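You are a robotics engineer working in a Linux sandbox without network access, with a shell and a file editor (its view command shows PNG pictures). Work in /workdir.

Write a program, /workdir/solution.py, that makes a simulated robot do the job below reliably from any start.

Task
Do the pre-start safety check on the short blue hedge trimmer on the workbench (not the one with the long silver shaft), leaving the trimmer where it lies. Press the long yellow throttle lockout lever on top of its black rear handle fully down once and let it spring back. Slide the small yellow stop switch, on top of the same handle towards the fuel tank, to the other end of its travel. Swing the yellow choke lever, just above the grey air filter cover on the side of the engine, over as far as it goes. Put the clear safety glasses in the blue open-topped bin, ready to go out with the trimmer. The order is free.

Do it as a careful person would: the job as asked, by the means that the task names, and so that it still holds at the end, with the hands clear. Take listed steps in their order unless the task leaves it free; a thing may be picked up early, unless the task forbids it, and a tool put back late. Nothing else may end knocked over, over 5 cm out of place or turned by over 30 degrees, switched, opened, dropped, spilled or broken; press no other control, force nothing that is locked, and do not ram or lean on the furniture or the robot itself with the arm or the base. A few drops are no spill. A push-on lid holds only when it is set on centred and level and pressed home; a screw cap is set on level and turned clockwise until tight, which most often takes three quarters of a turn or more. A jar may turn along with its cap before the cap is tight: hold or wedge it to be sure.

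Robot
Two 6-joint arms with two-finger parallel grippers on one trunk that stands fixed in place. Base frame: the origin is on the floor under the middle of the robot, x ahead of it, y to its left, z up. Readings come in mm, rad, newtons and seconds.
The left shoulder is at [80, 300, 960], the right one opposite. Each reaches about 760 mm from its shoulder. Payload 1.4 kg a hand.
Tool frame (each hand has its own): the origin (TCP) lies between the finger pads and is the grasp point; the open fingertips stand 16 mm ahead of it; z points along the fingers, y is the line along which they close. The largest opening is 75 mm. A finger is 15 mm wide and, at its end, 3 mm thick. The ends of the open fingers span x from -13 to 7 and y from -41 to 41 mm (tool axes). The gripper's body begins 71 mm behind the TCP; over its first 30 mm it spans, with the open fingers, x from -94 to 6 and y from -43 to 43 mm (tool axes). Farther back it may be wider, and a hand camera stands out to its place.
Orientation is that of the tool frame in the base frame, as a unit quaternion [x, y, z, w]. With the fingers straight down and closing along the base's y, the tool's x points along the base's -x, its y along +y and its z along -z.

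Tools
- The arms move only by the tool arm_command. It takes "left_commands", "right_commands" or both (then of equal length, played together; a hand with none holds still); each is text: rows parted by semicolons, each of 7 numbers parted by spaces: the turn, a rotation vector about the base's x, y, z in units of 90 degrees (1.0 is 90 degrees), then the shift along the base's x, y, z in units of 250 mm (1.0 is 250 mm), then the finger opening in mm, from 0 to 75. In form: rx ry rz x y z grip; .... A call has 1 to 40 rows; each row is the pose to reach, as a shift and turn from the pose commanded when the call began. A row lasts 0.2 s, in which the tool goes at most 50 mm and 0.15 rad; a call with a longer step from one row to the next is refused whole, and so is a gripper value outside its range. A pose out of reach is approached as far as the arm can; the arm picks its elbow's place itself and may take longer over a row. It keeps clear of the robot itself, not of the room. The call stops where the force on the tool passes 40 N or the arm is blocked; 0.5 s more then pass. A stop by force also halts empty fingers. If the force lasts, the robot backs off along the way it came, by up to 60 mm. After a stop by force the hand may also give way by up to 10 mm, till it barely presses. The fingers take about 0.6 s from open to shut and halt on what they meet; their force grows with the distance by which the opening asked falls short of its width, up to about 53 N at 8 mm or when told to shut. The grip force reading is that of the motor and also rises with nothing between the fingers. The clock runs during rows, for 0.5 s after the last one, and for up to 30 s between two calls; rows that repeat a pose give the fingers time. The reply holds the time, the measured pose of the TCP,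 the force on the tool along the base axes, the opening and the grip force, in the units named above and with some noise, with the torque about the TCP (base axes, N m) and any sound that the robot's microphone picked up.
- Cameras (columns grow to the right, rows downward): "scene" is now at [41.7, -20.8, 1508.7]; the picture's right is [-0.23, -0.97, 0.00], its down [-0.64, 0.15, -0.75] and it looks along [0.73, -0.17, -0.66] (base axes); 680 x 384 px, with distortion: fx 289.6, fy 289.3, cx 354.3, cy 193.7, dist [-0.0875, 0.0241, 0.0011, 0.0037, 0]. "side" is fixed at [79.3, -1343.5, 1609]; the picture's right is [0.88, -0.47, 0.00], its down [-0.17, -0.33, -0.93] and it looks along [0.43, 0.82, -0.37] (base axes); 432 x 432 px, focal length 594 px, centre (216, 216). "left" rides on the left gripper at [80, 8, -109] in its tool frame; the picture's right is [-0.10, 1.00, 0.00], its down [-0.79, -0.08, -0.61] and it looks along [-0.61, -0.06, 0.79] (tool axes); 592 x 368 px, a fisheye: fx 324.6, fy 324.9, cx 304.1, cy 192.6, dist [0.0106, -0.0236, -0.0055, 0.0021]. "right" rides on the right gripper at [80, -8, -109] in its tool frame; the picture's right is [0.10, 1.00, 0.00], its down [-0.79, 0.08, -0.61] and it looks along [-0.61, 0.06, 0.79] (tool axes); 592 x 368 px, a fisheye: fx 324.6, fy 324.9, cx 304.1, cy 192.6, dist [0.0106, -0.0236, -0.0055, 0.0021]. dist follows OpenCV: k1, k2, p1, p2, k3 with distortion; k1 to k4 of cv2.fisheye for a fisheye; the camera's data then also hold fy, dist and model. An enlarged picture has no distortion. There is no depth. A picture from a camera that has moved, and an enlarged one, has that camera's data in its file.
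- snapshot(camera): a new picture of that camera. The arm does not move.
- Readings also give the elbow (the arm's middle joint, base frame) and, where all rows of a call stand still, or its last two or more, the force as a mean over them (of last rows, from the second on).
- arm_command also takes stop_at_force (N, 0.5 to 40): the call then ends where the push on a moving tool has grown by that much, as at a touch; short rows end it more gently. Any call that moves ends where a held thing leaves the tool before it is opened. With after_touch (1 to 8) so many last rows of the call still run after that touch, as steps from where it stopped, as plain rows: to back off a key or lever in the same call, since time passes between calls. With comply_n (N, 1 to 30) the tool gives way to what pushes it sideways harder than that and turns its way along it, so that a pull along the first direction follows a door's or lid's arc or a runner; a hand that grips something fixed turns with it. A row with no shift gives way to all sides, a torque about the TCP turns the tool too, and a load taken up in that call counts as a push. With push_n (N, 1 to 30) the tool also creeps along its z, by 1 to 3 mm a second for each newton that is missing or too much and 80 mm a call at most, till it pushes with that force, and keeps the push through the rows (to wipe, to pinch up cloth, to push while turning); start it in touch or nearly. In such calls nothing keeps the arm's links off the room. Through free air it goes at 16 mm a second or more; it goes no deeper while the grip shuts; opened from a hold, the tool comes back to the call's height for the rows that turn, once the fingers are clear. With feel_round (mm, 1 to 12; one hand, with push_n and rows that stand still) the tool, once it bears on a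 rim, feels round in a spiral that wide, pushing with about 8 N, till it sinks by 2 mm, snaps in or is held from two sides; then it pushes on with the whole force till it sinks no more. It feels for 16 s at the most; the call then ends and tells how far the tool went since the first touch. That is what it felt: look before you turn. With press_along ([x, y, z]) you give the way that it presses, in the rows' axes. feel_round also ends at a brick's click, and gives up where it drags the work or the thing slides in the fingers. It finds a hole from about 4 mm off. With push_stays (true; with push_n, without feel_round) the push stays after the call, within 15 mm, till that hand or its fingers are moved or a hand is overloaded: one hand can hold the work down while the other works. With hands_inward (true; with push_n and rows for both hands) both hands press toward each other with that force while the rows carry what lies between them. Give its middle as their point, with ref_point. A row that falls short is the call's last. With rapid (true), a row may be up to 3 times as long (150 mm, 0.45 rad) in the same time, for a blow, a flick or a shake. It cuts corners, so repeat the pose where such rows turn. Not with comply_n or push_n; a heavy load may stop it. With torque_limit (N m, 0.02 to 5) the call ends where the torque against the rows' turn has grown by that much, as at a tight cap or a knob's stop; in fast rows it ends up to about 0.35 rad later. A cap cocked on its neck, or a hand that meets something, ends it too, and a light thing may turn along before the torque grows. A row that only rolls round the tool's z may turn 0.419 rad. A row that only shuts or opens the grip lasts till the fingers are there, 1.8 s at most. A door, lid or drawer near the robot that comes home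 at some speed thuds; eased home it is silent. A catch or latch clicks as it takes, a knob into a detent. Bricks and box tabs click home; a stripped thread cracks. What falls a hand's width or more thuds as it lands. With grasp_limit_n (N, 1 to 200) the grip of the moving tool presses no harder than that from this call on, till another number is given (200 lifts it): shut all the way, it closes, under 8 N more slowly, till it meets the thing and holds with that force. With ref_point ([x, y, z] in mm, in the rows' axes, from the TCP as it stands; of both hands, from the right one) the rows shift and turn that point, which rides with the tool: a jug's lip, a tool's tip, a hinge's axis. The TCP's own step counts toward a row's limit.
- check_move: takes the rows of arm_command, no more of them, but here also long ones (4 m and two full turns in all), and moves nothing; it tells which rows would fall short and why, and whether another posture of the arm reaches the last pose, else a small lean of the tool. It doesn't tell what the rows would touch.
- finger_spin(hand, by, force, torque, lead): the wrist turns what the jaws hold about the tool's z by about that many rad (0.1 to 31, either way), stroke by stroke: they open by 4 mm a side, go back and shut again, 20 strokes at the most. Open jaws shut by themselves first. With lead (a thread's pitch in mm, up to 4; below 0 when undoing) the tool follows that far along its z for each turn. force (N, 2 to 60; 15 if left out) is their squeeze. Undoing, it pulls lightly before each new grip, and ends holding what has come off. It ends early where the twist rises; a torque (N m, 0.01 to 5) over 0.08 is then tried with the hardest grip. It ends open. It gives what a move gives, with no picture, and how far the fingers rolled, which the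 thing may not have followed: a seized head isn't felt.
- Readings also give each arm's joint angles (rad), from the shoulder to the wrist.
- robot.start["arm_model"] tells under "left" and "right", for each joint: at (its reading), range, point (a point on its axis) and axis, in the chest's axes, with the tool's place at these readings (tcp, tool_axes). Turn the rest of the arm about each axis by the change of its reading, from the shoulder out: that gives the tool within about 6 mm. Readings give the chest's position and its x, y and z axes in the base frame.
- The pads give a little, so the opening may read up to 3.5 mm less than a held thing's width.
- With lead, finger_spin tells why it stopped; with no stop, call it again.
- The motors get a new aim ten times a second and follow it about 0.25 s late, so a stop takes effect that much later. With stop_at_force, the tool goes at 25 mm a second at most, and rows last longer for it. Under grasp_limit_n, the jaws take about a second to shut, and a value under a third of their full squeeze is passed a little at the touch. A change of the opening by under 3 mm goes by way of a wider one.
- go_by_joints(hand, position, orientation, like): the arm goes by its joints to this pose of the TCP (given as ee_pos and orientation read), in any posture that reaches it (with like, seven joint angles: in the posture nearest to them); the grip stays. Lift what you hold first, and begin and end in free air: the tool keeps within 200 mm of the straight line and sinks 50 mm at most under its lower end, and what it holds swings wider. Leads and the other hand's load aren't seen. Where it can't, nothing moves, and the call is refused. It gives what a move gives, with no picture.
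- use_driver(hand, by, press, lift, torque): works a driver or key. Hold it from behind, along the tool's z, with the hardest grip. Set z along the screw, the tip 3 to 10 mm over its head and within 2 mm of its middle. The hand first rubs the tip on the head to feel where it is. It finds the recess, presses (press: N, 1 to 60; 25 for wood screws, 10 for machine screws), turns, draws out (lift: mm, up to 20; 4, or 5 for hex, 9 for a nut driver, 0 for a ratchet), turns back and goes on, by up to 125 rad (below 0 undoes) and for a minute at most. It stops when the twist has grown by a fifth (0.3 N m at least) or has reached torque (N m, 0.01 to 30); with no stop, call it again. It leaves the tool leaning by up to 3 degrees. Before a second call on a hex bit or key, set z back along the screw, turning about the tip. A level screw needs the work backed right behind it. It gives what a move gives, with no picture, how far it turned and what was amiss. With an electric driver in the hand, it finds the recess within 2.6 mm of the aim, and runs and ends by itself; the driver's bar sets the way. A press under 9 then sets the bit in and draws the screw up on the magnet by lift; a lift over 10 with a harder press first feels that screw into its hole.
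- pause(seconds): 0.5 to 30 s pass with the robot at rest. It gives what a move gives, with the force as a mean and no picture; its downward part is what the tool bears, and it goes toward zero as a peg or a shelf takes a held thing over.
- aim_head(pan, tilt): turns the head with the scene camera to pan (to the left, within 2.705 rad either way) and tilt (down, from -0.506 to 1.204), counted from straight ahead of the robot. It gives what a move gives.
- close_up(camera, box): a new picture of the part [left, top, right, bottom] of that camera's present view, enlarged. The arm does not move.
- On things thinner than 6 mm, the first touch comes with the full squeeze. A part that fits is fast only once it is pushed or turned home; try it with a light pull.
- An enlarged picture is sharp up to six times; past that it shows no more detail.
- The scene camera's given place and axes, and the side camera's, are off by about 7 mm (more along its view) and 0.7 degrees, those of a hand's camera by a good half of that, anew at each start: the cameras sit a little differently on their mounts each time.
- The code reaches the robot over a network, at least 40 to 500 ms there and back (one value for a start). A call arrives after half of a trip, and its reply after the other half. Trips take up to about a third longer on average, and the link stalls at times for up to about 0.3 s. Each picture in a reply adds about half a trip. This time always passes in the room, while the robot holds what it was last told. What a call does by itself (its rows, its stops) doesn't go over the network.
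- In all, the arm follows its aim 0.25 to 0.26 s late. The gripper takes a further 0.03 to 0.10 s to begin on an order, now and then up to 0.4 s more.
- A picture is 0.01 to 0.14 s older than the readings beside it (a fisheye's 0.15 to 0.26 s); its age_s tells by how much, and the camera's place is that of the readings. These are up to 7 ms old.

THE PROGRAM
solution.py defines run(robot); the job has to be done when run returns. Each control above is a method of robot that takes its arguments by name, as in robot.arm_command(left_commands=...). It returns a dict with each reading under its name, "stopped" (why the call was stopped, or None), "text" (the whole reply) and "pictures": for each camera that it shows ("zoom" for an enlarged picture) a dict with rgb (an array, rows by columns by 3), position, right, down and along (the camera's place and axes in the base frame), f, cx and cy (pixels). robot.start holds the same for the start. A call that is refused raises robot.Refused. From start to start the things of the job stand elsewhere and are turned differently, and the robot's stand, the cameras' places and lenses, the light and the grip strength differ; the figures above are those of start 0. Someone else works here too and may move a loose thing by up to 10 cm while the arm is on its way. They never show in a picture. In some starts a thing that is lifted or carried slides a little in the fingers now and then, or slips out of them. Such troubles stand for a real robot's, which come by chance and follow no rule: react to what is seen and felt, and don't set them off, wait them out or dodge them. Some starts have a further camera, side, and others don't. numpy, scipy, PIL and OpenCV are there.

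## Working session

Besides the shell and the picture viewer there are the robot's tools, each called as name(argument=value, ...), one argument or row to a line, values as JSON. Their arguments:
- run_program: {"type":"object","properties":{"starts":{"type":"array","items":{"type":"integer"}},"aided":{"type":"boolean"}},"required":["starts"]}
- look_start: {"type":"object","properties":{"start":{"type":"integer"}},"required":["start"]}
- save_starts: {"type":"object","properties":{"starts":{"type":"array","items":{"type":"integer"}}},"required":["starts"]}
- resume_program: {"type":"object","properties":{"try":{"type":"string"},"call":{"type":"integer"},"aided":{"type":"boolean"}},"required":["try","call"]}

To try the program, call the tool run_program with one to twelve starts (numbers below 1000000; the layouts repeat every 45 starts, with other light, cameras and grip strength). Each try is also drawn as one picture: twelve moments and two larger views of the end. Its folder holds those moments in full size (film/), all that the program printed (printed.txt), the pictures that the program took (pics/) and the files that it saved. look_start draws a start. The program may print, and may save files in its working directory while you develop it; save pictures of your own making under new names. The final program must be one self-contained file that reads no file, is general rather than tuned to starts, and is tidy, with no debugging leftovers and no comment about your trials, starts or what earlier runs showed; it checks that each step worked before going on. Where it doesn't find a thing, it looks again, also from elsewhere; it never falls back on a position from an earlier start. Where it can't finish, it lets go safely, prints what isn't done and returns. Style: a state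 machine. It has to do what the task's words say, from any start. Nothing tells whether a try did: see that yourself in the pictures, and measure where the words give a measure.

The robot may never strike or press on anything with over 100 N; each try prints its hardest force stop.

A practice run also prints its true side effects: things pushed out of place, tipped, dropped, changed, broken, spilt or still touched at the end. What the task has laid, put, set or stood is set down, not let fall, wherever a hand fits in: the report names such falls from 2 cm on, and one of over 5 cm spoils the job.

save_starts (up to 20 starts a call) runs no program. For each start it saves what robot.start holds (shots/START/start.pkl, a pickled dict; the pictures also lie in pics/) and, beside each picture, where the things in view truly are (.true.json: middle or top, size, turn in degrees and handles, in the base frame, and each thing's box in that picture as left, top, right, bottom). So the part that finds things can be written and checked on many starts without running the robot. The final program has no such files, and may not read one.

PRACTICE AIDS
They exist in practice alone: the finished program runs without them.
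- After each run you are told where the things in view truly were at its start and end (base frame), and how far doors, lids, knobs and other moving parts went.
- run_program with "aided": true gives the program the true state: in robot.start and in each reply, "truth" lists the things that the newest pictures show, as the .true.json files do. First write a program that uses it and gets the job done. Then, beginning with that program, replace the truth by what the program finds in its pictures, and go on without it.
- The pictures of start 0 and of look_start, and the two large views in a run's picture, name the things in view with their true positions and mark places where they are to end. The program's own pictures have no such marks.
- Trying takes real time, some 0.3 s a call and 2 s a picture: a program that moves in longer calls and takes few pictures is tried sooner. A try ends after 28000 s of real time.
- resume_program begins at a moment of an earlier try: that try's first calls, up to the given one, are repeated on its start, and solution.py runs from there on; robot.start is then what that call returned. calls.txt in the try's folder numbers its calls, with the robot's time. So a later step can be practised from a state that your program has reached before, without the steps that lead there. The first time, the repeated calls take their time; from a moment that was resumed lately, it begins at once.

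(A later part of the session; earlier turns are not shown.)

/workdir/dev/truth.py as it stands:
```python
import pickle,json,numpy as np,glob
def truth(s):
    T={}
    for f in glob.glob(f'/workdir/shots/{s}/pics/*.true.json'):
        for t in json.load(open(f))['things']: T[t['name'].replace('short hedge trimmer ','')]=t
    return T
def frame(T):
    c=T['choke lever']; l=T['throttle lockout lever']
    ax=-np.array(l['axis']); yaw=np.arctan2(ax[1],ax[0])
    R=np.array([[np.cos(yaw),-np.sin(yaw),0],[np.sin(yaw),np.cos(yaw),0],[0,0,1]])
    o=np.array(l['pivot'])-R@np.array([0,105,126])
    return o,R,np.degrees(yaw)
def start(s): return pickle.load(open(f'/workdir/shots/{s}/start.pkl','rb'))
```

```bash
cd /workdir/dev; cat src/30_arm.py; cat ed.py; cat pz0.py; cat nt.sh
```

```text
# ---------------------------------------------------------------- arms
#
# A posture is six joint angles in degrees: swing, shoulder, elbow, wrist pitch, wrist yaw, roll.

LIMITS = vec([-145, 145], [-60, 115], [24, 172], [-85, 85], [-85, 85], [-115, 115])
SHOULDER, UPPER_ARM, FOREARM, WRIST_LINK = vec(20, 0, 0), vec(0, 0, 264), vec(-60, 0, 245), vec(0, 0, 74)
WRIST = vec(-44, 0, -166.3)    # where the last two joints meet, in the tool frame
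TIP = vec(6, 0, 16)            # the lower corner of the shut fingertips, in the tool frame
HAND_CAMERA = vec(80, 0, -109)
PLAY = vec(0.13, 0.4, 0.32, 0.32, 0.24, 0.2)    # how far each joint trails its aim through friction
FOLDED, TUCKED, RAISED = (-17, 83, 79, 0, 0), (-38, 142, 0, 0, 0), (-17, 83, -5, 0, 0)


def at_tip(axes, tip):
    return Pose(axes, tip - axes @ TIP)


def hand_spheres(gap):
    """The hand as spheres [x, y, z, radius] in the tool frame."""
    finger = [(13, [1], 3), (0, [3, -9], 3), (-15, [1, -12, -24], 5),
              (-35, [-4, -25, -45], 10), (-58, [-8, -35, -60, -80], 15)]
    spheres = [[x, side * (gap / 2 + half), z, half]
               for z, xs, half in finger for x in xs for side in (-1, 1)]
    spheres += [[x, y, -86, 20] for x in (-78, -44, -10) for y in (-32, 0, 32)]
    spheres += [[-44, 0, z, 36] for z in (-120, -145, -166)]
    spheres += [[80, 0, -112, 26], [45, 0, -118, 14], [15, 0, -118, 14]]
    return np.array(spheres, float)


def outside_fingers(points, gap):
    """How far points in the tool frame lie outside the wedge that two fingers and their gap make up."""
    x, y, back = points[..., 0], np.abs(points[..., 1]), TIP[2] - points[..., 2]
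    edge = np.interp(back, [0, 16, 31, 51, 74], [-5, -13, -29, -55, -95])
    return np.max([-back, x - 7, (edge - x) / 1.25, y - gap / 2 - 2.5 - back / 4], 0)


def between(a, b, share):
    return Pose(rotation(rotvec_of(b.R @ a.R.T) * share) @ a.R, a.p + (b.p - a.p) * share)


def rows_needed(a, b, step, twist=0.115):
    return max(norm(b.p - a.p) / step, norm(rotvec_of(b.R @ a.R.T)) / min(twist, step / 150))


def rows_through(start, goals, *limits):
    """Poses on the straight way through the goals, no farther apart than the limits allow."""
    poses = []
    for a, b in zip([start, *goals], goals):
        count = max(1, int(np.ceil(rows_needed(a, b, *limits))))
        poses += [between(a, b, (i + 1) / count) for i in range(count)]
    return poses


class Arm:
    """One arm with its gripper and camera. Postures are as read; poses are corrected for what the readings are off."""

    def __init__(self, robot, side):
        self.robot, self.side = robot, side
        outward = 1 if side == "left" else -1
        self.base = robot.start["chest position"] + vec(60, 300 * outward, 0)
        self.rests = [(70 * outward, *FOLDED), (-30 * outward, *TUCKED), (105 * outward, *FOLDED)]
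        self.camera_shift = self.view = None
        self.offsets, self.shift = np.zeros(6), np.zeros(3)    # how far the joints and the whole arm are off
        self.lead = np.zeros(6)
        self.read(robot.start)
        self.grip = float(np.clip(self.gap, 0, 75))
        self.aim, self.trail = self.pose, []    # the pose as commanded, and earlier ones to go back by
        self.first_view = self.pose, View(robot.start["pictures"][side])
        mask_hand(self.first_view[1], self.pose, 20)

    def forward(self, q):
        """The tool's pose in this posture, and the places of the elbow and the two wrist joints."""
        q = np.moveaxis(q + self.offsets, -1, 0)
        plane = turn("z", q[0])
        pitches = plane @ turn("y", np.cumsum(q[1:4], 0))
        links = [axes @ link for axes, link in zip(pitches, (UPPER_ARM, FOREARM, WRIST_LINK))]
        joints = self.base + plane @ SHOULDER + np.cumsum(links, 0)
        axes = pitches[-1] @ turn("x", q[4]) @ turn("z", q[5])
        return Pose(axes, joints[-1] - axes @ WRIST), joints

    def posture_at(self, pose):
        """The posture that puts the tool there, whatever the joints' limits; NaN if much too far."""
        wrist = pose(WRIST) - self.base
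        back = turn("z", -bearing(wrist))
        axes = back @ pose.R
        pitch = (bearing(axes[..., ::-2, 2]) + 60) % 360 - 60
        yaw, roll = -np.degrees(np.arcsin(np.clip(axes[..., 1, 2], -1, 1))), bearing(axes[..., 1, 1::-1])
        end = apply(back, wrist) - SHOULDER - turn("y", pitch) @ WRIST_LINK
        a, b, c = norm(UPPER_ARM), norm(FOREARM), norm(end)
        cosine = (c * c - a * a - b * b) / (2 * a * b)
        bend = np.arccos(np.where(cosine < 1.1, np.clip(cosine, -1, 1), np.nan))
        shoulder = bearing(end[..., ::-2]) - np.degrees(np.arctan2(b * np.sin(bend), a + b * np.cos(bend)))
        elbow = np.degrees(bend) - bearing(FOREARM[::-2])
        return np.stack([bearing(wrist), shoulder, elbow, pitch - shoulder - elbow, yaw, roll], -1) - self.offsets

    def bent(self, pose, angles):
        """The pose after the wrist's joints have turned by these angles."""
        q = np.nan_to_num(self.posture_at(pose))
        return pose @ self.forward(q)[0].inverse() @ self.forward(q + angles)[0]

    def correct(self, pose):
        """Learns how far the readings are off from the pose at which the tool has been found to be."""
        change = self.posture_at(Pose(pose.R, self.pose(WRIST) - pose.R @ WRIST)) - self.posture_at(self.pose)
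        offsets = np.r_[0, 0, 0, change[1:4].sum(), change[4:]]
        shift = pose.p - self.bent(self.pose, offsets).p
        note("correct", self.side, offsets[3:].round(1), shift.round())  #DEV
        if not (norm(offsets) < 15 and norm(shift) < 80):
            raise Trouble(f"the {self.side} camera and the head do not agree")
        self.offsets, self.shift, self.base = self.offsets + offsets, self.shift + shift, self.base + shift
        self.pose = pose

    def ease(self, pose):
        """How many degrees the tightest joint has to spare there; below zero if out of reach."""
        q = self.posture_at(pose)
        return np.nan_to_num(np.minimum(q - LIMITS[:, 0], LIMITS[:, 1] - q).min(-1), nan=-90)

    def raised(self, pose, height):
        """The pose after the shoulder alone has lifted the fingertips by about `height` mm."""
        angle = np.degrees(height / norm((pose(TIP) - self.base)[..., :2]))
        return self.forward(self.posture_at(pose) - angle[..., None] * np.eye(6)[1])[0]

    def pointing_at(self, point):
        """The pose that brings the fingertips nearest to the point by the wrist alone."""
        q, wrist = self.posture_at(self.pose), np.eye(6)[3:5]
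        slope = np.stack([self.forward(q + e)[0](TIP) - self.pose(TIP) for e in wrist], 1)
        return self.forward(q + np.linalg.lstsq(slope, point - self.pose(TIP), rcond=None)[0] @ wrist)[0]

    def spheres(self, pose, gap):
        """The hand and forearm as centres in the base frame and radii."""
        hand = hand_spheres(gap)
        elbow, end, wrist = self.forward(self.posture_at(pose))[1]
        forearm = np.stack([*np.linspace(wrist, end, 3), *np.linspace(end, elbow, 6)[1:]], -2)
        return np.concatenate([pose(hand[:, :3]), forearm], -2), np.r_[hand[:, 3], np.full(8, 38)]

    def can_see(self, points):
        """Which points in the tool frame the hand's camera shows, past the nearly shut fingers."""
        pose, view = self.first_view
        return view.shows(view.project(pose(points)))

    def read(self, reply):
        own = {key[len(self.side) + 1:]: value for key, value in reply.items()
               if key.startswith(self.side + "_")}
        self.reading = Pose(Rotation.from_quat(own["orientation"]).as_matrix(), own["ee_pos"])
        self.pose = self.bent(self.reading.shifted(self.shift), self.offsets)
        self.force = np.array(own["wrist_force"], float)  #DEV
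        self.gap = own["finger_gap"]

    def lead_on(self, poses):
        """The poses with each joint led a little in the way that it turns, to make up for friction, and drawn
        in where the arm would be all but stretched."""
        aims, first, q = [], self.lead, self.posture_at(self.pose)
        for pose in poses:
            q, before = self.posture_at(pose), q
            q = q + max(0, 29 - q[2]) * vec(0, -0.49, 1, -0.51, 0, 0)
            if np.isfinite(q - before).all():
                play = PLAY + vec(0, 0.6, 0, 0, 0, 0) * max(0, np.sin(np.radians(q[1])))
                self.lead = np.clip(self.lead + 3 * (q - before), -play, play)
                pose = self.forward(q + self.lead - first)[0]
            aims.append(pose)
        return aims

    def play(self, poses, grip=None, **options):
        """Runs the poses as rows."""
        self.grip = self.grip if grip is None else grip
        aim, origin, *poses = (self.bent(pose, -self.offsets) for pose in [self.aim, self.pose, *self.lead_on(poses)])
        poses = rows_through(origin, poses, 49, 0.145)
        for first in range(0, len(poses), 40):
            part = poses[first:first + 40]
            rows = [np.r_[rotvec_of(pose.R @ origin.R.T) / (np.pi / 2), (pose.p - origin.p) / 250,
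                          self.grip] for pose in part]
            text = "; ".join(" ".join(f"{value:.5f}" for value in row) for row in rows)
            reply = self.robot.arm_command(**{self.side + "_commands": text}, **options)
            self.read(reply)
            self.reply = reply  #DEV
            if "out of reach" in reply["text"] or reply["stopped"]: note("  !!", reply["stopped"], [l for l in reply["text"].split("\n") if "out of reach" in l])  #DEV
            if "sound" in reply["text"].lower(): note("  ~~", [l for l in reply["text"].split("\n") if "sound" in l.lower()])  #DEV
            if reply["stopped"]:
                self.aim = self.pose
                kind = Slip if "left the tool" in reply["stopped"] else Trouble
                raise kind(f"the {self.side} arm was stopped: {reply['stopped']}")
            aim, origin = Pose(part[-1].R @ origin.R.T @ aim.R, aim.p + part[-1].p - origin.p), part[-1]
            self.aim = self.bent(aim, self.offsets)

    def move(self, *goals, step=35, hold=0, **options):
        """Straight through the goals, at most `step` mm a row."""
        if not all(np.isfinite(goal.p).all() for goal in goals):
            raise Trouble(f"the place is out of the {self.side} arm's reach")
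        self.play(rows_through(self.pose, goals + goals[-1:] * hold, step), **options)

    def set_fingers(self, grip, force=200):
        try:
            self.move(self.pose, grip=grip, hold=3, grasp_limit_n=force)
        except Slip:    # a control that gives way between the fingers can end the squeeze early
            self.move(self.pose, grip=grip, hold=3, grasp_limit_n=force)

    def mark(self):
        """Notes this pose as a step on the way out of a tight place."""
        if not self.trail:
            self.aim = self.pose
        self.trail.append(self.aim)

    def steer(self, *goals, step=12):
        """As move, after a mark: any push that has built up since then is taken off on the way."""
        self.pose = self.aim
        self.move(*goals, step=step)

    def retrace(self):
        """Goes back through the noted poses."""
        if self.trail:
            way, self.trail = self.trail[::-1], []
            self.steer(*way)

    def path(self, *postures):
        """The tool's poses on the way through the postures, evenly by the joints."""
        q = [self.posture_at(self.pose)]
        for goal in np.array(postures, float):
            coarse = self.forward(np.linspace(q[-1], goal, 9))[0]
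            count = 8 * max(rows_needed(coarse[i], coarse[i + 1], 38) for i in range(8))
            q += list(np.linspace(q[-1], goal, int(np.ceil(count - 1e-3)) + 1)[1:])
        return self.forward(np.array(q[1:] or q))[0]

    def mask(self, view):
        """Marks blind what the hand and the forearm may hide in another camera's picture."""
        centres, radii = self.spheres(self.pose, self.gap)
        for pixel, size in zip(view.project(centres), (radii + 22) * view.pixels_per_mm(centres)):
            cv2.circle(view.blind, pixel.astype(int).tolist(), int(size), 1, -1)

    def look(self):
        self.view = self.view_from(self.robot.snapshot(camera=self.side), self.side)
        return self.view

    def zoom(self, point, width):
        """An enlarged part of the last view, about `width` mm wide, round the point."""
        return self.view_from(self.robot.close_up(camera=self.side, box=self.view.box_round(point, width)), "zoom")

    def view_from(self, reply, name):
        """A picture from the hand's camera, with the part that the hand covers marked blind."""
        LAST["truth"] = reply.get("truth", [])  #DEV
        view = View(reply["pictures"][name])
        view.eye = self.pose(self.reading.local(view.eye) + self.camera_shift)
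        view.axes = view.axes @ self.reading.R @ self.pose.R.T
        mask_hand(view, self.pose, self.gap)
        return view


def mask_hand(view, tool, gap):
    finger = vec([7, 0, 16], [-5, 0, 16], [7, 3, 16], [7, 11, -15], [7, 0, -50], [7, 30, -50],
                 [-75, 0, -50], [-75, 30, -50])
    parts = [(finger + [0, gap / 2, 0]) * [1, side, 1] for side in (-1, 1)]
    parts.append(box_corners([-44, 0, -80], [50, 24 + gap / 2, 10]))
    for corners in parts:
        hull = cv2.convexHull(view.project(tool(corners)).round().astype(np.int32))
        cv2.fillConvexPoly(view.blind, hull, 1)
        cv2.polylines(view.blind, [hull], True, 1, 8)


def camera_shift(view, tool, gap):
    """How far the hand's camera sits off its given place, judged by the two open fingertips."""
    shade, rows, sides = np.log(view.rgb[..., 1] + 10), [], []
    size = int(9 * view.pixels_per_mm(tool.p))
    for side in (-1, 1):
        underside = (vec([6, 0, 16], [6, 2, 16], [7, 10, -20], [7, 0, -20]) + [0, gap / 2, 0]) * [1, side, 1]
        corners = view.project(tool(underside))
        apex = corners[:2].mean(0)
        pattern = np.full((2 * size + 1, 2 * size + 1), 255, np.uint8)
        cv2.fillConvexPoly(pattern, (16 * (corners - apex + size)).astype(np.int32), 0, cv2.LINE_AA, 4)
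        around = span(3 * size, 1)
        patch = cv2.getRectSubPix(shade, (len(around), len(around)), apex.tolist())
        scores = cv2.matchTemplate(patch, pattern.astype(np.float32), cv2.TM_CCOEFF_NORMED)
        peak = peak_of(scores)
        if peak is None or scores.max() < 0.6:
            return None
        ray = view.rays(apex + peak - (len(scores) - 1) / 2)[0] @ tool.R
        rows.append(np.eye(3) - np.outer(ray, ray))
        sides.append(rows[-1] @ (underside[:2].mean(0) - tool.local(view.eye)))
    return np.linalg.lstsq(np.vstack(rows), np.concatenate(sides), rcond=None)[0]


class Head:
    def __init__(self, robot):
        self.robot = robot
        self.view = View(robot.start["pictures"]["scene"])

    def face(self, point):
        """Turns to the point and returns the whole view."""
        direction = unit(point - self.view.eye)
        self.robot.aim_head(pan=float(np.radians(bearing(direction))), tilt=min(1.2, float(np.arcsin(-direction[2]))))
        self.view = View(self.robot.snapshot(camera="scene")["pictures"]["scene"])
        return self.view

    def zoom(self, point, width):
        """An enlarged picture, about `width` mm wide, round the point."""
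        if not self.view.shows(self.view.project(point), self.view.size[1] / 4):
            self.face(point)
        reply = self.robot.close_up(camera="scene", box=self.view.box_round(point, width))
        LAST["truth"] = reply.get("truth", [])  #DEV
        return View(reply["pictures"]["zoom"])
def sub(path,a,b):
    path='/workdir/dev/src/'+path; s=open(path).read(); assert s.count(a)==1,(path,a,s.count(a)); open(path,'w').write(s.replace(a,b))
def cut(path,a,b,new):
    path='/workdir/dev/src/'+path; s=open(path).read(); assert s.count(a)==1,(path,a,s.count(a)); i=s.index(a); j=s.index(b,i); open(path,'w').write(s[:i]+new+s[j:])
from pl0 import tr,Rb,tp,time,sys
from sol import *
import sol
np.set_printoptions(linewidth=220,suppress=True)
def scene(s,dB=(0,0),dG=(0,0,0)):
    T=tr.truth(s); r=Rb(); r.start=tr.start(s); o,R,yaw=tr.frame(T); P=Pose(R,o); G=tp(T['safety glasses']); B=tp(T['parts bin']).shifted(vec(*dB,0))
    G=G.shifted(G.R@vec(0,-5,0)); G=G.turned(turn('z',dG[2]),G.p).shifted(vec(*dG[:2],0))
    arms=sorted([Arm(r,k) for k in ('left','right')],key=lambda a:norm(B.p-a.base)); room=[BENCH,(P,TRIMMER_BOXES),(B,BIN_BOXES)]
    n=sol.note; sol.note=lambda *a:None; edge=bench_edge(View(r.start['pictures']['scene']),P); sol.note=n
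    return arms,room,G,B,edge
#!/bin/bash
for d in /workdir/runs/$1; do echo "== $d"; sed '/TASK lever/q' $d/notes.txt | grep -v 'bring\|travel\|switch\|choke\| t [0-9]\|^ L[0-9]* b .*\] [-0-9]*$\|  load\|^shift\| rest \| up \[' | sed 's/ q=None//; s/\.0\([],]\)/\1/g; s/, (\[[5-8].*$//; s/ gap=[0-9]*//; s/  */ /g; s/^replan \([0-9]*\).*fall=\([-0-9]*\).*/re \1 f\2/; s/ fwd=[-0-9]*//; s/, / /g' | cut -c1-150 | head -${2:-60} | tr '\n' '|'; echo; done
```

```bash
cd /workdir/dev; cat pz5.py; echo ----; cat pz7.py; echo ----; cat pl0.py; echo; ./nt.sh 080_start764 60; ./nt.sh 080_start788 60
```

```text
from pz1 import *
for s in map(int,sys.argv[1:]):
    arms,room,G,B,edge=scene(s); t=Transfer.__new__(Transfer); t.arm,t.room,t.bin_pose,t.tried,t.rng,t.rest,t.gap=arms[0],room,B,[],np.random.default_rng(0),0,26
    hands,tight=t.hands_in_bin()
    for x,flip in ((48,0),(-48,180)):
        H,c0=P_(x,flip,90); load=H[0,0].inverse(); c=tight+t.load_cost(hands,load); out=[]
        for i in np.argsort(c)[:5]:
            rel=hands[i]; cs=[c[i]]
            for k in range(4): cost,rel=t.improved(rel,load,1 if k==0 else 0.5); cs.append(cost)
            out.append('>'.join(f"{v:.0f}" for v in cs)+f" {rel(TIP).round().astype(int)}")
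        print(s,x,*out,sep=' | ',flush=True)
----
from pz1 import *
s=int(sys.argv[1]); arms,room,G,B,edge=scene(s); arm=arms[0]; t=Transfer.__new__(Transfer); t.arm,t.room,t.bin_pose,t.tried,t.rng,t.rest,t.gap=arms[0],room,B,[],np.random.default_rng(0),0,26
spots=free_spots(edge,room,G); spots=spots[norm(spots.p-arm.base)<640]
HH=[P_(48,0,d) for d in (78,90,102)]; H=Pose(np.concatenate([h.R for h,_ in HH]),np.concatenate([h.p for h,_ in HH])); C=np.concatenate([c for _,c in HH]); 
C=C+3*np.maximum(-elevation((H@H[:,:1].inverse()).R[...,1])-10,0); C=np.where(C<50,C,np.inf)
R=[(t.grip_costs(arm,sp,H,C),sp) for sp in spots]
for c,sp in sorted(R,key=lambda r:r[0].min())[:25]:
    i,j=np.unravel_index(c.argmin(),c.shape); p=sp@H[i,j]; way=[held_off(p,d) for d in (0,30,70)]+[arm.raised(p,h) for h in (25,55)]
    print(round(min(c.min(),9999)),sp(GLASSES_MIDDLE)[:2].round(),round(sp.yaw),'dip',78+12*i,SLANTS[j],'c0',round(min(999,C[i,j])),'q',arm.posture_at(p).round(),'ease',[round(arm.ease(w)) for w in way],'gap',[round(min(clearance([it],*arm.spheres(w,26)) for w in way)) for it in room])
print(len(spots.p), np.unique(spots(GLASSES_MIDDLE)[:,:2].round(-1),axis=0).tolist())
----
from sol import *
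import truth as tr, time, sys
class Rb: pass
def tp(t): return Pose(turn('z',t['yaw']),[*t['centre'][:2],920])
def clearance(obst,centres,radii):
    return np.min([(box_distance(P.local(centres),B)-radii).min(-1) for P,B in obst],0)
def lens_grasps(xs=(0,30,45,54)):
    out=[]
    for x in sorted({*xs,*[-x for x in xs]}):
        k=np.argmin(np.abs(BROW[:,0]-x)); p,t=BROW[k,:3],BROW[k,3:]
        for flip in (0,180):
            for dip in (45,60,75,90,105,120,135):
                R=tool_axes(bearing(t)+flip,dip); out.append((Pose(R,vec(p[0],p[1],34)),(round(p[0]),flip,dip)))
    return out
rng=np.random.default_rng(0)
def hand_poses(arm,B,obst,N=60000):
    az=bearing(B.p-arm.base)-B.yaw
    tips=rng.uniform([-62,-110,15],[62,105,130],(N,3)); 
    R=turn('z',az)@turn('y',rng.uniform(95,195,N))@turn('x',rng.uniform(-55,55,N))@turn('z',rng.uniform(-112,112,N))
    H=at_tip(R,tips); H=H[arm.ease(B@H)>6][:12000]
    c=clearance(obst,*arm.spheres(B@H,20)); return H[c>6],c[c>6]
if __name__=='__main__':
  for s in map(int,sys.argv[1:]) if sys.argv[1:] else range(45):
    t0=time.time(); T=tr.truth(s); r=Rb(); r.start=tr.start(s); o,R,yaw=tr.frame(T); P=Pose(R,o); G=tp(T['safety glasses']); B=tp(T['parts bin'])
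    obst=[(P,TRIMMER_BOXES),(P,vec([-245,700,-1200,900,-40,0])),(B,BIN_BOXES)]; arm=Arm(r,'right')
    H,c=hand_poses(arm,B,obst); best=[]
    for g,tag in lens_grasps():
      for lean in (0,20,-20):
        gl=g.turned(rotation(np.radians(lean)*np.cross(UP,g.R[:,1])),g.p); pose=G@gl
        if arm.ease(pose)<6 or arm.ease(pose.backed(70))<0 or clearance(obst,*arm.spheres(pose,22))<8: continue
        pts=H(g.local(np.vstack([GLASSES,GLASSES_MIDDLE]))); ok=(np.abs(pts[...,0]).max(1)<66)&(np.abs(pts[...,1]).max(1)<107)&(pts[...,2].min(1)>-2)
        if ok.any(): i=np.flatnonzero(ok)[pts[ok,-1,2].argmin()]; best.append((round(pts[i,-1,2]-BIN_FLOOR-25),round(pts[i,:,2].min()-3),tag,lean,arm.posture_at(B@H[i]).round().astype(int).tolist()))
        break
    best.sort(); print(s,len(c),len(best),best[:1],[b[0] for b in best if b[3]==0][:1],round(time.time()-t0,1))

== /workdir/runs/080_start764
TASK glasses 1|edge -152.0 0.3|correct right [-3.3 -0.2 1.2] [-32. -4. 2.]|pinch False 27 659|direct 243 340 1478 x=38 dip=44 lean=0 back=-0 -> fall=56 low=55 tilt=4 roll=-1 clear=1 q=[0 57 30 38 11 4]|ideal [40. 43. 52. 57. 75. 94.]|staged 113 [ 621. -196. 945.] -139 [ 62. 121. 64.] 61.0 [-20 0]|stage right [ 622. -197. 957.] [ 2. 42. 60. 52. -35. -72.]|plan 0 113 27 x=49 dip=57 lean=30 back=-24 -> fall=64 low=58 tilt=16 roll=-1 clear=1 q=[0 57 30 38 11 4]| L5 g 0.89 j=62/11 tip=[143 1 63]|TROUBLE the hand could not be lined up with the glasses|TASK glasses 2|edge -152.0 0.29|correct right [ 0.2 -0. 0.2] [-0. -1. -1.]|pinch False 345 10000|direct 542 310 1486 x=37 dip=39 lean=0 back=0 -> fall=53 low=47 tilt=21 roll=21 clear=1 q=[-1 56 30 39 3 25]|ideal [ 41. 45. 53. 63. 83. 100.]|plan 0 542 345 x=37 dip=39 lean=10 back=-9 -> fall=53 low=47 tilt=21 roll=21 clear=1 q=[-1 56 30 39 3 25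]| L11 g 0.82 j=11/2 tip=[ 78 -12 77]| L12 g 0.80 j=2/2 tip=[ 44 -12 48]| L13 g 0.86 j=4/2 tip=[ 22 -15 22]|gap 4.5|way out [ 0. -12. 0.] 35.0 24.0 6.0 186.0| L14 g held 0.63/0.63 j=7/2 tip=[ 25 -22 26]| view 388 -0.83 0.88 [-25. 30. 53. 42. -23. -59.]| L16 b 0.92/0.94/3 j=13/1 tip=[-135 -123 196]| L17 g held 0.70/0.67 j=7/3 tip=[ 27 -16 29]|re 191 f52|hover 195 elbow 29.0 25.0 [-4. 3. 5.]| L18 g held 0.72/0.72 j=2/1 tip=[ 25 -16 29]| L20 b 0.00/0.03/0 LOST j=0/0 tip=[-29 72 280]|hover 145 elbow 29.0 32.0 [ 1. -4. -8.]| L21 g held 0.75/0.75 j=1/0 tip=[ 26 -16 29]| L23 b 0.77/0.73/1 j=5/0 tip=[ -8 68 217]|re 188 f51|hover 95 elbow 29.0 26.0 [ 1. -1. 7.]| L24 g held 0.81/0.81 j=3/1 tip=[ 26 -17 32]| L26 b 0.87/0.90/1 j=4/0 tip=[ 3 67 187]|re 178 f49|hover 45 elbow 30.0 29.0 [ 1. -0. -8.]| L28 b 0.94/0.60/2 j=5/1 tip=[ 5 69 122]|re 191 f52|release [1. 6.6 1.8] 4.5 [ 3.1 -0.2 1.8]|[]|gap 0.0| view 633 -1.52 0.72 [ -9. 23. 69. 27. 6. 101.]| L30 b 0.89/0.73/1 j=8/0 tip=[-65 31 229]| pale 1125 0.69|[]|TASK lever 1|
== /workdir/runs/080_start788
TASK glasses 1|edge -216.0 0.3|correct right [-1.9 0.8 -3.8] [-4. 2. 3.]|pinch False 5 4|direct 205 1804 634 x=38 dip=64 lean=0 back=0 -> fall=43 low=16 tilt=45 roll=-19 clear=1 q=[-9 62 31 17 4 -15]|ideal [121. 146. 149. 172. 175. 207.]|staged 161 [ 592. -206. 944.] -32 [157. 158. 157.] 8.0 [0 0]|stage right [ 592. -206. 944.] [13. 43. 55. 57. 24. 43.]|plan 0 161 6 x=-1 dip=54 lean=10 back=10 -> fall=62 low=43 tilt=39 roll=-19 clear=1 q=[-9 62 31 17 4 -15]| L5 g 0.89 j=4/2 tip=[-18 -7 82]| L6 g 0.81 j=2/2 tip=[ -8 -19 47]| L7 g 0.95 j=1/1 tip=[ 4 -22 18]|gap 4.0|way out [0. 0. 0.] 42.0 42.0 23.0 31.0| L8 g held 0.75/0.74 j=5/3 tip=[ 5 -18 12]|release [-1.5 -0.9 -6.5] 3.6 [-9.6 -2.3 -2.1]|[]|gap 0.0|TASK glasses 2|edge -216.0 0.3|correct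 right [ 0.2 -0. -0.1] [-4. 2. -2.]|pinch False 4 12|direct 171 1873 555 x=-44 dip=85 lean=0 back=-0 -> fall=41 low=9 tilt=72 roll=11 clear=1 q=[-10 59 30 27 -9 13]|ideal [155. 156. 160. 166. 182. 198.]|plan 0 171 16 x=-45 dip=85 lean=20 back=-16 -> fall=41 low=9 tilt=72 roll=11 clear=1 q=[-10 59 30 27 -9 13]| L14 g 0.82 j=3/1 tip=[-48 -25 92]| L15 g 0.84 j=3/1 tip=[-44 -20 52]| L16 g 0.64 j=3/3 tip=[-36 -11 23]|gap 4.6|way out [0. 0. 0.] 48.0 48.0 80.0 68.0| L17 g held 0.74/0.72 j=5/3 tip=[-37 -15 16]| view 315 -1.47 0.98 [-17. 30. 57. 43. 4. -3.]| L19 b 0.95/0.83/1 j=9/1 tip=[-14 206 143]| L20 g held 0.76/0.76 j=2/4 tip=[-37 -16 17]|re 176 f47|hover 195 elbow 37.0 37.0 [ 0. -0. 1.]| L21 g held 0.69/0.69 j=2/2 tip=[-37 -16 19]| L23 b 0.00/0.00/0 LOST j=0/0 tip=[ 57 65 282]|hover 145 elbow 37.0 38.0 [-2. -0. -0.]| L24 g held 0.78/0.78 j=6/4 tip=[-37 -12 15]| L26 b 0.00/0.00/0 LOST j=0/0 tip=[ 49 53 235]|hover 95 elbow 37.0 36.0 [0. 1. 3.]| L27 g held 0.76/0.76 j=3/1 tip=[-39 -13 17]| L29 b 0.70/0.50/1 LOST j=5/0 tip=[ 39 41 194]|hover 45 elbow 37.0 37.0 [-0. -1. -1.]| L31 b 0.95/0.67/3 j=6/1 tip=[ 31 32 143]|re 169 f46|release [ 5.7 2. -15.5] 4.2 [-3.2 1.2 -0.1]|[]|gap 0.0| view 384 -1.72 0.87 [ -5. 40. 50. 27. -5. -98.]| L33 b 0.90/1.02/0 j=4/1 tip=[ 27 52 191]| pale 1085 0.86|[]|TASK lever 1|
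```

```bash
cd /workdir/dev; cat pz1.py; echo ---; cat src/25_things.py; cat src/90_dev.py; nproc
```

```text
# release cost by grip, with an extended table
from pz0 import *
def P_(x,flip,dip):
    b=BROW[np.abs(BROW[:,0]-x).argmin()]; return rated_hands(b[None,None,:3],turn('z',bearing(b[3:])+flip)[None,None],np.array([[dip]]),-6,26,LENS,BEHIND_LENS)
if __name__=='__main__':
  for s in map(int,sys.argv[1:]):
    arms,room,G,B,edge=scene(s); t=Transfer.__new__(Transfer); t.arm,t.room,t.bin_pose,t.tried,t.rng,t.rest,t.gap=arms[0],room,B,[],np.random.default_rng(0),0,26
    hands,tight=t.hands_in_bin(400000); print(s,len(tight),'edge x',edge.p.round(), 'lowest tips',np.sort(hands(TIP)[tight<20,2])[:5].round())
    best=[]
    for x in (-48,48,-41,41,-30,30):
      for flip in ((180,) if x<0 else (0,)):
        out=[]
        for dip in (36,54,72,90,108,120):
            H,c0=P_(x,flip,dip); load=H[0,0].inverse(); c=tight+t.load_cost(hands,load)
            cost,rel=min((t.improved(hands[i],load) for i in np.argsort(c)[:2]),key=lambda a:a[0])
            out.append(f"{dip}:g{c0.min():.0f}/{cost:.0f}/f{rel(load(GLASSES_MIDDLE))[2]-28:.0f}/l{rel(load(GLASSES))[:,2].min()-3:.0f}"); best.append((cost+c0.min(),describe(t.arm,room,None,B,H[0,0],load,rel),rel(TIP).round()))
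        print('  ',x,flip,round(load(GLASSES_MIDDLE)[0]),*out)
    for b in sorted(best,key=lambda b:b[0])[:2]: print('    ',round(b[0]),*b[1:])
---


# ---------------------------------------------------------------- the glasses
#
# Their frame: origin on the bench under the middle of the folded glasses, x along them, y towards
# the temples.

def curve(count, *knots):
    """Points along a smooth curve through the knots, each followed by its tangent."""
    spline, along = CubicSpline(np.linspace(0, 1, len(knots)), knots), np.linspace(0.02, 0.98, count)
    return np.c_[spline(along), unit(spline(along, 1))]


def mirrored(*knots):
    return np.vstack([vec(*knots[:0:-1]) * [-1, 1, 1], knots])


def lens_foot(x):
    return np.interp(np.abs(x), [0, 15, 35, 55, 68], [20, 2, 0, 6, 20])


BROW = curve(27, *mirrored([0, -18.9, 41.8], [26.6, -16.1, 41.9], [49, -5.4, 42], [68, 11.9, 42.1]))
NOSE = curve(7, *mirrored([0, -16.4, 26.1], [5.4, -16.2, 23.1], [10, -15.9, 13.3], [12.1, -15.5, 7]))
TEMPLES = np.vstack([curve(8, [-66, 28.7, 34.1], [-22, 30.6, 33.4]), curve(7, [62, 21.9, 33.9], [22, 23.2, 33.1])])
TEMPLE_ENDS = np.vstack([curve(12, [-19, 30.7, 33], [2, 30.8, 29.5], [24, 31.3, 20], [41, 32.2, 6.1]),
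                         curve(12, [19, 23.2, 33], [-2, 24.5, 29.5], [-24, 25.7, 20.3], [-41, 25.8, 6.8])])
WHITE_PARTS = np.vstack([BROW, NOSE, TEMPLES])
GLASSES_LINES = np.vstack([WHITE_PARTS, TEMPLE_ENDS])[:, :3]
LENS_FOOT = np.c_[BROW[::2, :2], lens_foot(BROW[::2, 0])]
LENS = np.vstack([BROW[:, :3], LENS_FOOT])
TEMPLES_CROSS = vec(0, 27.5, 35)
HINGES = vec([-72, -67.3, 7, 19.5, 23, 41], [67.3, 72, 7, 19.5, 23, 41])
BEHIND_LENS = np.vstack([TEMPLES[:, :3], TEMPLE_ENDS[:, :3], grid_of([-70, 70], [13, 19], [24, 32, 39]),
                         [[68, 22, 34], [-70, 28, 34]]])
GLASSES = np.vstack([BROW[::2, :3], LENS_FOOT, BEHIND_LENS[::2]])
GLASSES_MIDDLE = vec(0, 3, 25)
RESTS = (0, 90, -90, 180)    # turns about their length: upright, on the lens, on the temples, upside down


def resting(rest, place):
    """The pose in which the glasses lie on the bench that way, with their middle over the place."""
    axes = turn("x", rest)
    return Pose(axes, [*(place - axes @ GLASSES_MIDDLE)[:2], BENCH_Z - (GLASSES @ axes[2]).min()])


def ridges(view, scale):
    """How much each pixel looks like a thin white line and like a thin black one."""
    disc = cv2.getStructuringElement(cv2.MORPH_ELLIPSE, (2 * int(5 * scale + 1) + 1,) * 2)
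    white = cv2.morphologyEx(np.log(view.rgb.min(-1) + 10), cv2.MORPH_TOPHAT, disc)
    black = cv2.morphologyEx(np.log(view.rgb.max(-1) + 10), cv2.MORPH_BLACKHAT, disc)
    return 8 * blur(white, scale), 3 * blur(black, 1.3 * scale)


def glasses_marks(images, softness):
    white, black = (blur(cv2.dilate(ramp(image, 1, 3.5), np.ones((int(2 * softness) | 1,) * 2)), softness / 2)
                    for image in images)
    white, black = (image - blur(image, 5 * softness) for image in (white, black))
    return [(white, BROW[1::3, :3]), (white, TEMPLES[::2, :3]), (black, TEMPLE_ENDS[1::2, :3])]


def glasses_features(view, pose):
    """The white lines, black lines and hinge outlines that should show: points, and directions across them."""
    features = [(parts[:, :3], across(view, pose, parts[:, :3], parts[:, 3:])) for parts in (WHITE_PARTS, TEMPLE_ENDS)]
    for hinge in HINGES:
        corners = grid_of(*hinge.reshape(3, 2))
        if view.pixels_per_mm(pose(corners[0])) > 1.8:
            features.append(outline(view, pose, corners, 3))
    eye = pose.local(view.eye)
    showing = [~behind_boxes(eye, points + 7 * unit(eye - points), HINGES) for points, _ in features]
    return [(points[shown], normals[shown]) for (points, normals), shown in zip(features, showing)]


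def fit_glasses(view, images, pose, pivot, slack):
    """As refine, for the glasses; returns the pose and the share of their features that is seen."""
    ratings = [functools.partial(sample, image) for image in images] + [view.white_edges] * 2

    def cues(view, pose, reach):
        return np.vstack([line_cues(view, pose, *feature, rating, reach, weight=1)
                          for feature, rating in zip(glasses_features(view, pose), ratings)])

    pose, agreeing = refine(view, pose, cues, (7, 4, 2.5, 2), pivot, slack)
    return pose, share_seen(view, pose, np.vstack([points for points, _ in glasses_features(view, pose)]), agreeing, 45)


# ---------------------------------------------------------------- the bin
#
# Its frame: origin on the bench under its middle, y away from its low end.

def bin_edges(x, front, back, top, low, corner):
    """Points along the bin's outer edges: place, tangent and the radius of the rounding there."""
    a, b, c = x - corner, front + corner, back - corner
    edges = [([-a, y, z], [a, y, z], 0) for y, height in ((back, top), (front, low)) for z in (0, height)]
    for side in (-1, 1):
        edges += [([side * x, b, z], [side * x, c, z], 0) for z in (0, top)]
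        edges += [([side * a, y, 0], [side * a, y, top], corner) for y in (b, c)]
    return vec(*[[*point, *unit(np.subtract(end, start)), radius] for start, end, radius in edges
                 for point in np.linspace(start, end, 12)[1:-1]])


BIN_EDGES = bin_edges(73.6, -117, 117, 123.8, 64.5, 6)
BIN_FLOOR = 3.0
BIN_WALLS = vec([-74, -70, -117, 117, 0, 124], [70, 74, -117, 117, 0, 124], [-74, 74, 113, 117, 0, 124],
                [-74, 74, -117, -113, 0, 65], [-74, -63, -117, -113, 0, 124], [63, 74, -117, -113, 0, 124],
                [-74, 74, 106, 117, 98, 118])
BIN_BOXES = np.vstack([BIN_WALLS, [-74, 74, -117, 117, 0, BIN_FLOOR]])
BIN_BLOCK = vec([-75, 75, -118, 118, 0, 125])
BIN_LABEL = vec([-53, 53, -119, -117, 29, 54])
BIN_MIDDLE = vec(0, 0, 62)
BIN_INSIDE = grid_of(span(50, 25), span(90, 30), [25])


def bin_overlap(view, middle, radius):
    """A function that rates poses of the bin by how well it would cover the blue seen round `middle`."""
    points = grid_of(span(radius, 10), span(radius, 10), [0]) @ view.facing(middle)
    points = middle + points[(norm(points) < radius) & view.shows(view.project(middle + points))]
    blue, cool = (sample(image(view.rgb), view.project(points)) for image in (blueness, coolness))

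    def rate(pose):
        eye, ends = pose.local(view.eye), pose.local(view.eye + 4 * (points - view.eye))
        label = behind_boxes(eye, ends, BIN_LABEL) & (eye[1] < BIN_LABEL[0, 2])
        covered = behind_boxes(eye, ends, BIN_BOXES) & ~label
        return blue[covered].sum() / (blue.sum() + (1 - cool[covered]).sum() + 1)
    return rate


def bin_outline(view, pose):
    """The points of the bin's edges that show against the room, and their outward directions there."""
    eye, (points, tangents, radii) = pose.local(view.eye), np.split(BIN_EDGES, [3, 6], 1)
    aside = unit(np.cross(tangents, points - eye))
    left, right = (behind_boxes(eye, eye + 4 * (points + side * aside * (radii + 6) - eye), BIN_BOXES)
                   for side in (-1, 1))
    outward = aside * np.where(left, 1, -1)[:, None]
    return (points + outward * radii)[left != right], outward[left != right]


def bin_cues(view, pose, reach):
    points, outward = bin_outline(view, pose)
    normals = unit(view.project(pose(points + outward)) - view.project(pose(points)))
    return line_cues(view, pose, points, normals, view.bin_edges, reach, weight=1)
import pickle  #DEV
LOG = []; LAST = {}; ARM = [None]  #DEV
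def note(*a):  #DEV
    if __name__ == "sol": print(*a)  #DEV
    else:  #DEV
        with open("notes.txt", "a") as f: print(*a, file=f)  #DEV
def TRUE():  #DEV
    return {t["name"].split()[-2]: t.get("now") for t in LAST.get("truth", []) if t["name"].split()[-2] in ("lockout", "stop", "choke", "throttle")}  #DEV
def describe(arm, room, G, B, hand, load, rel):  #DEV
    pts = rel(load(GLASSES)); lean = np.degrees(norm(rotvec_of((hand @ load).R)))  #DEV
    return f"x={hand.p[0]:.0f} dip={np.degrees(np.arccos(abs(load.R[2, 0]))):.0f} fwd={load(GLASSES_MIDDLE)[0]:.0f} lean={lean:.0f} back={-elevation((hand @ load).R[:, 1]):.0f} q={G and arm.posture_at(G @ hand).round().astype(int).tolist()} -> fall={rel(load(GLASSES_MIDDLE))[2] - 28:.0f} low={pts[:, 2].min() - 3:.0f} tilt={np.degrees(np.arccos((rel @ load).R[2, 2])):.0f} roll={elevation(rel.R[:, 1]):.0f} clear={clearance(room, *arm.spheres(B @ rel, 26)):.0f} q={np.nan_to_num(arm.posture_at(B @ rel)).round().astype(int).tolist()}"  #DEV
def log(thing, view, pose, text, found, **more):  #DEV
    arm = ARM[0] if view.fisheye else None; extra = ""  #DEV
    if arm and thing.pose is not None:  #DEV
        d = thing.pose.inverse() @ pose; tip = pose.local(arm.pose(TIP))  #DEV
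        extra = f"j={norm(d(tip) - tip):.0f}/{np.degrees(norm(rotvec_of(d.R))):.0f} tip={tip.round().astype(int)} gap={arm.gap:.0f}"  #DEV
    else: extra = f"{pose.p.round().astype(int)} {pose.yaw:.0f}"  #DEV
    note(f" L{len(LOG)} {thing.name[0]} {text}{'' if found else ' LOST'} {extra}", *(TRUE().values() if thing.name == 'trimmer' else ()))  #DEV
    LOG.append(dict(name=thing.name, view={k: (cv2.imencode('.png', v.astype(np.uint8))[1] if k in ('rgb', 'blind') else v) for k, v in view.__dict__.items() if 'edges' not in k}, pose=(pose.R, pose.p), prior=thing.pose and (thing.pose.R, thing.pose.p), tool=arm and (arm.pose.R, arm.pose.p), gap=arm and arm.gap, states=dict(getattr(thing, 'states', {})), truth=LAST.get("truth"), found=found, **more))  #DEV
    if __name__ != "sol":  #DEV
        with open(f"log{(len(LOG) - 1) // 40}.pkl", "ab") as f: pickle.dump(LOG[-1], f)  #DEV
    LOG[-1] = None  #DEV
def GLASSES_TRUE(): return [(t["centre"], t.get("yaw"), t.get("tilt"), t.get("foot_top_z")) for t in LAST["truth"] if t["name"] in ("safety glasses", "parts bin")]  #DEV
2
```

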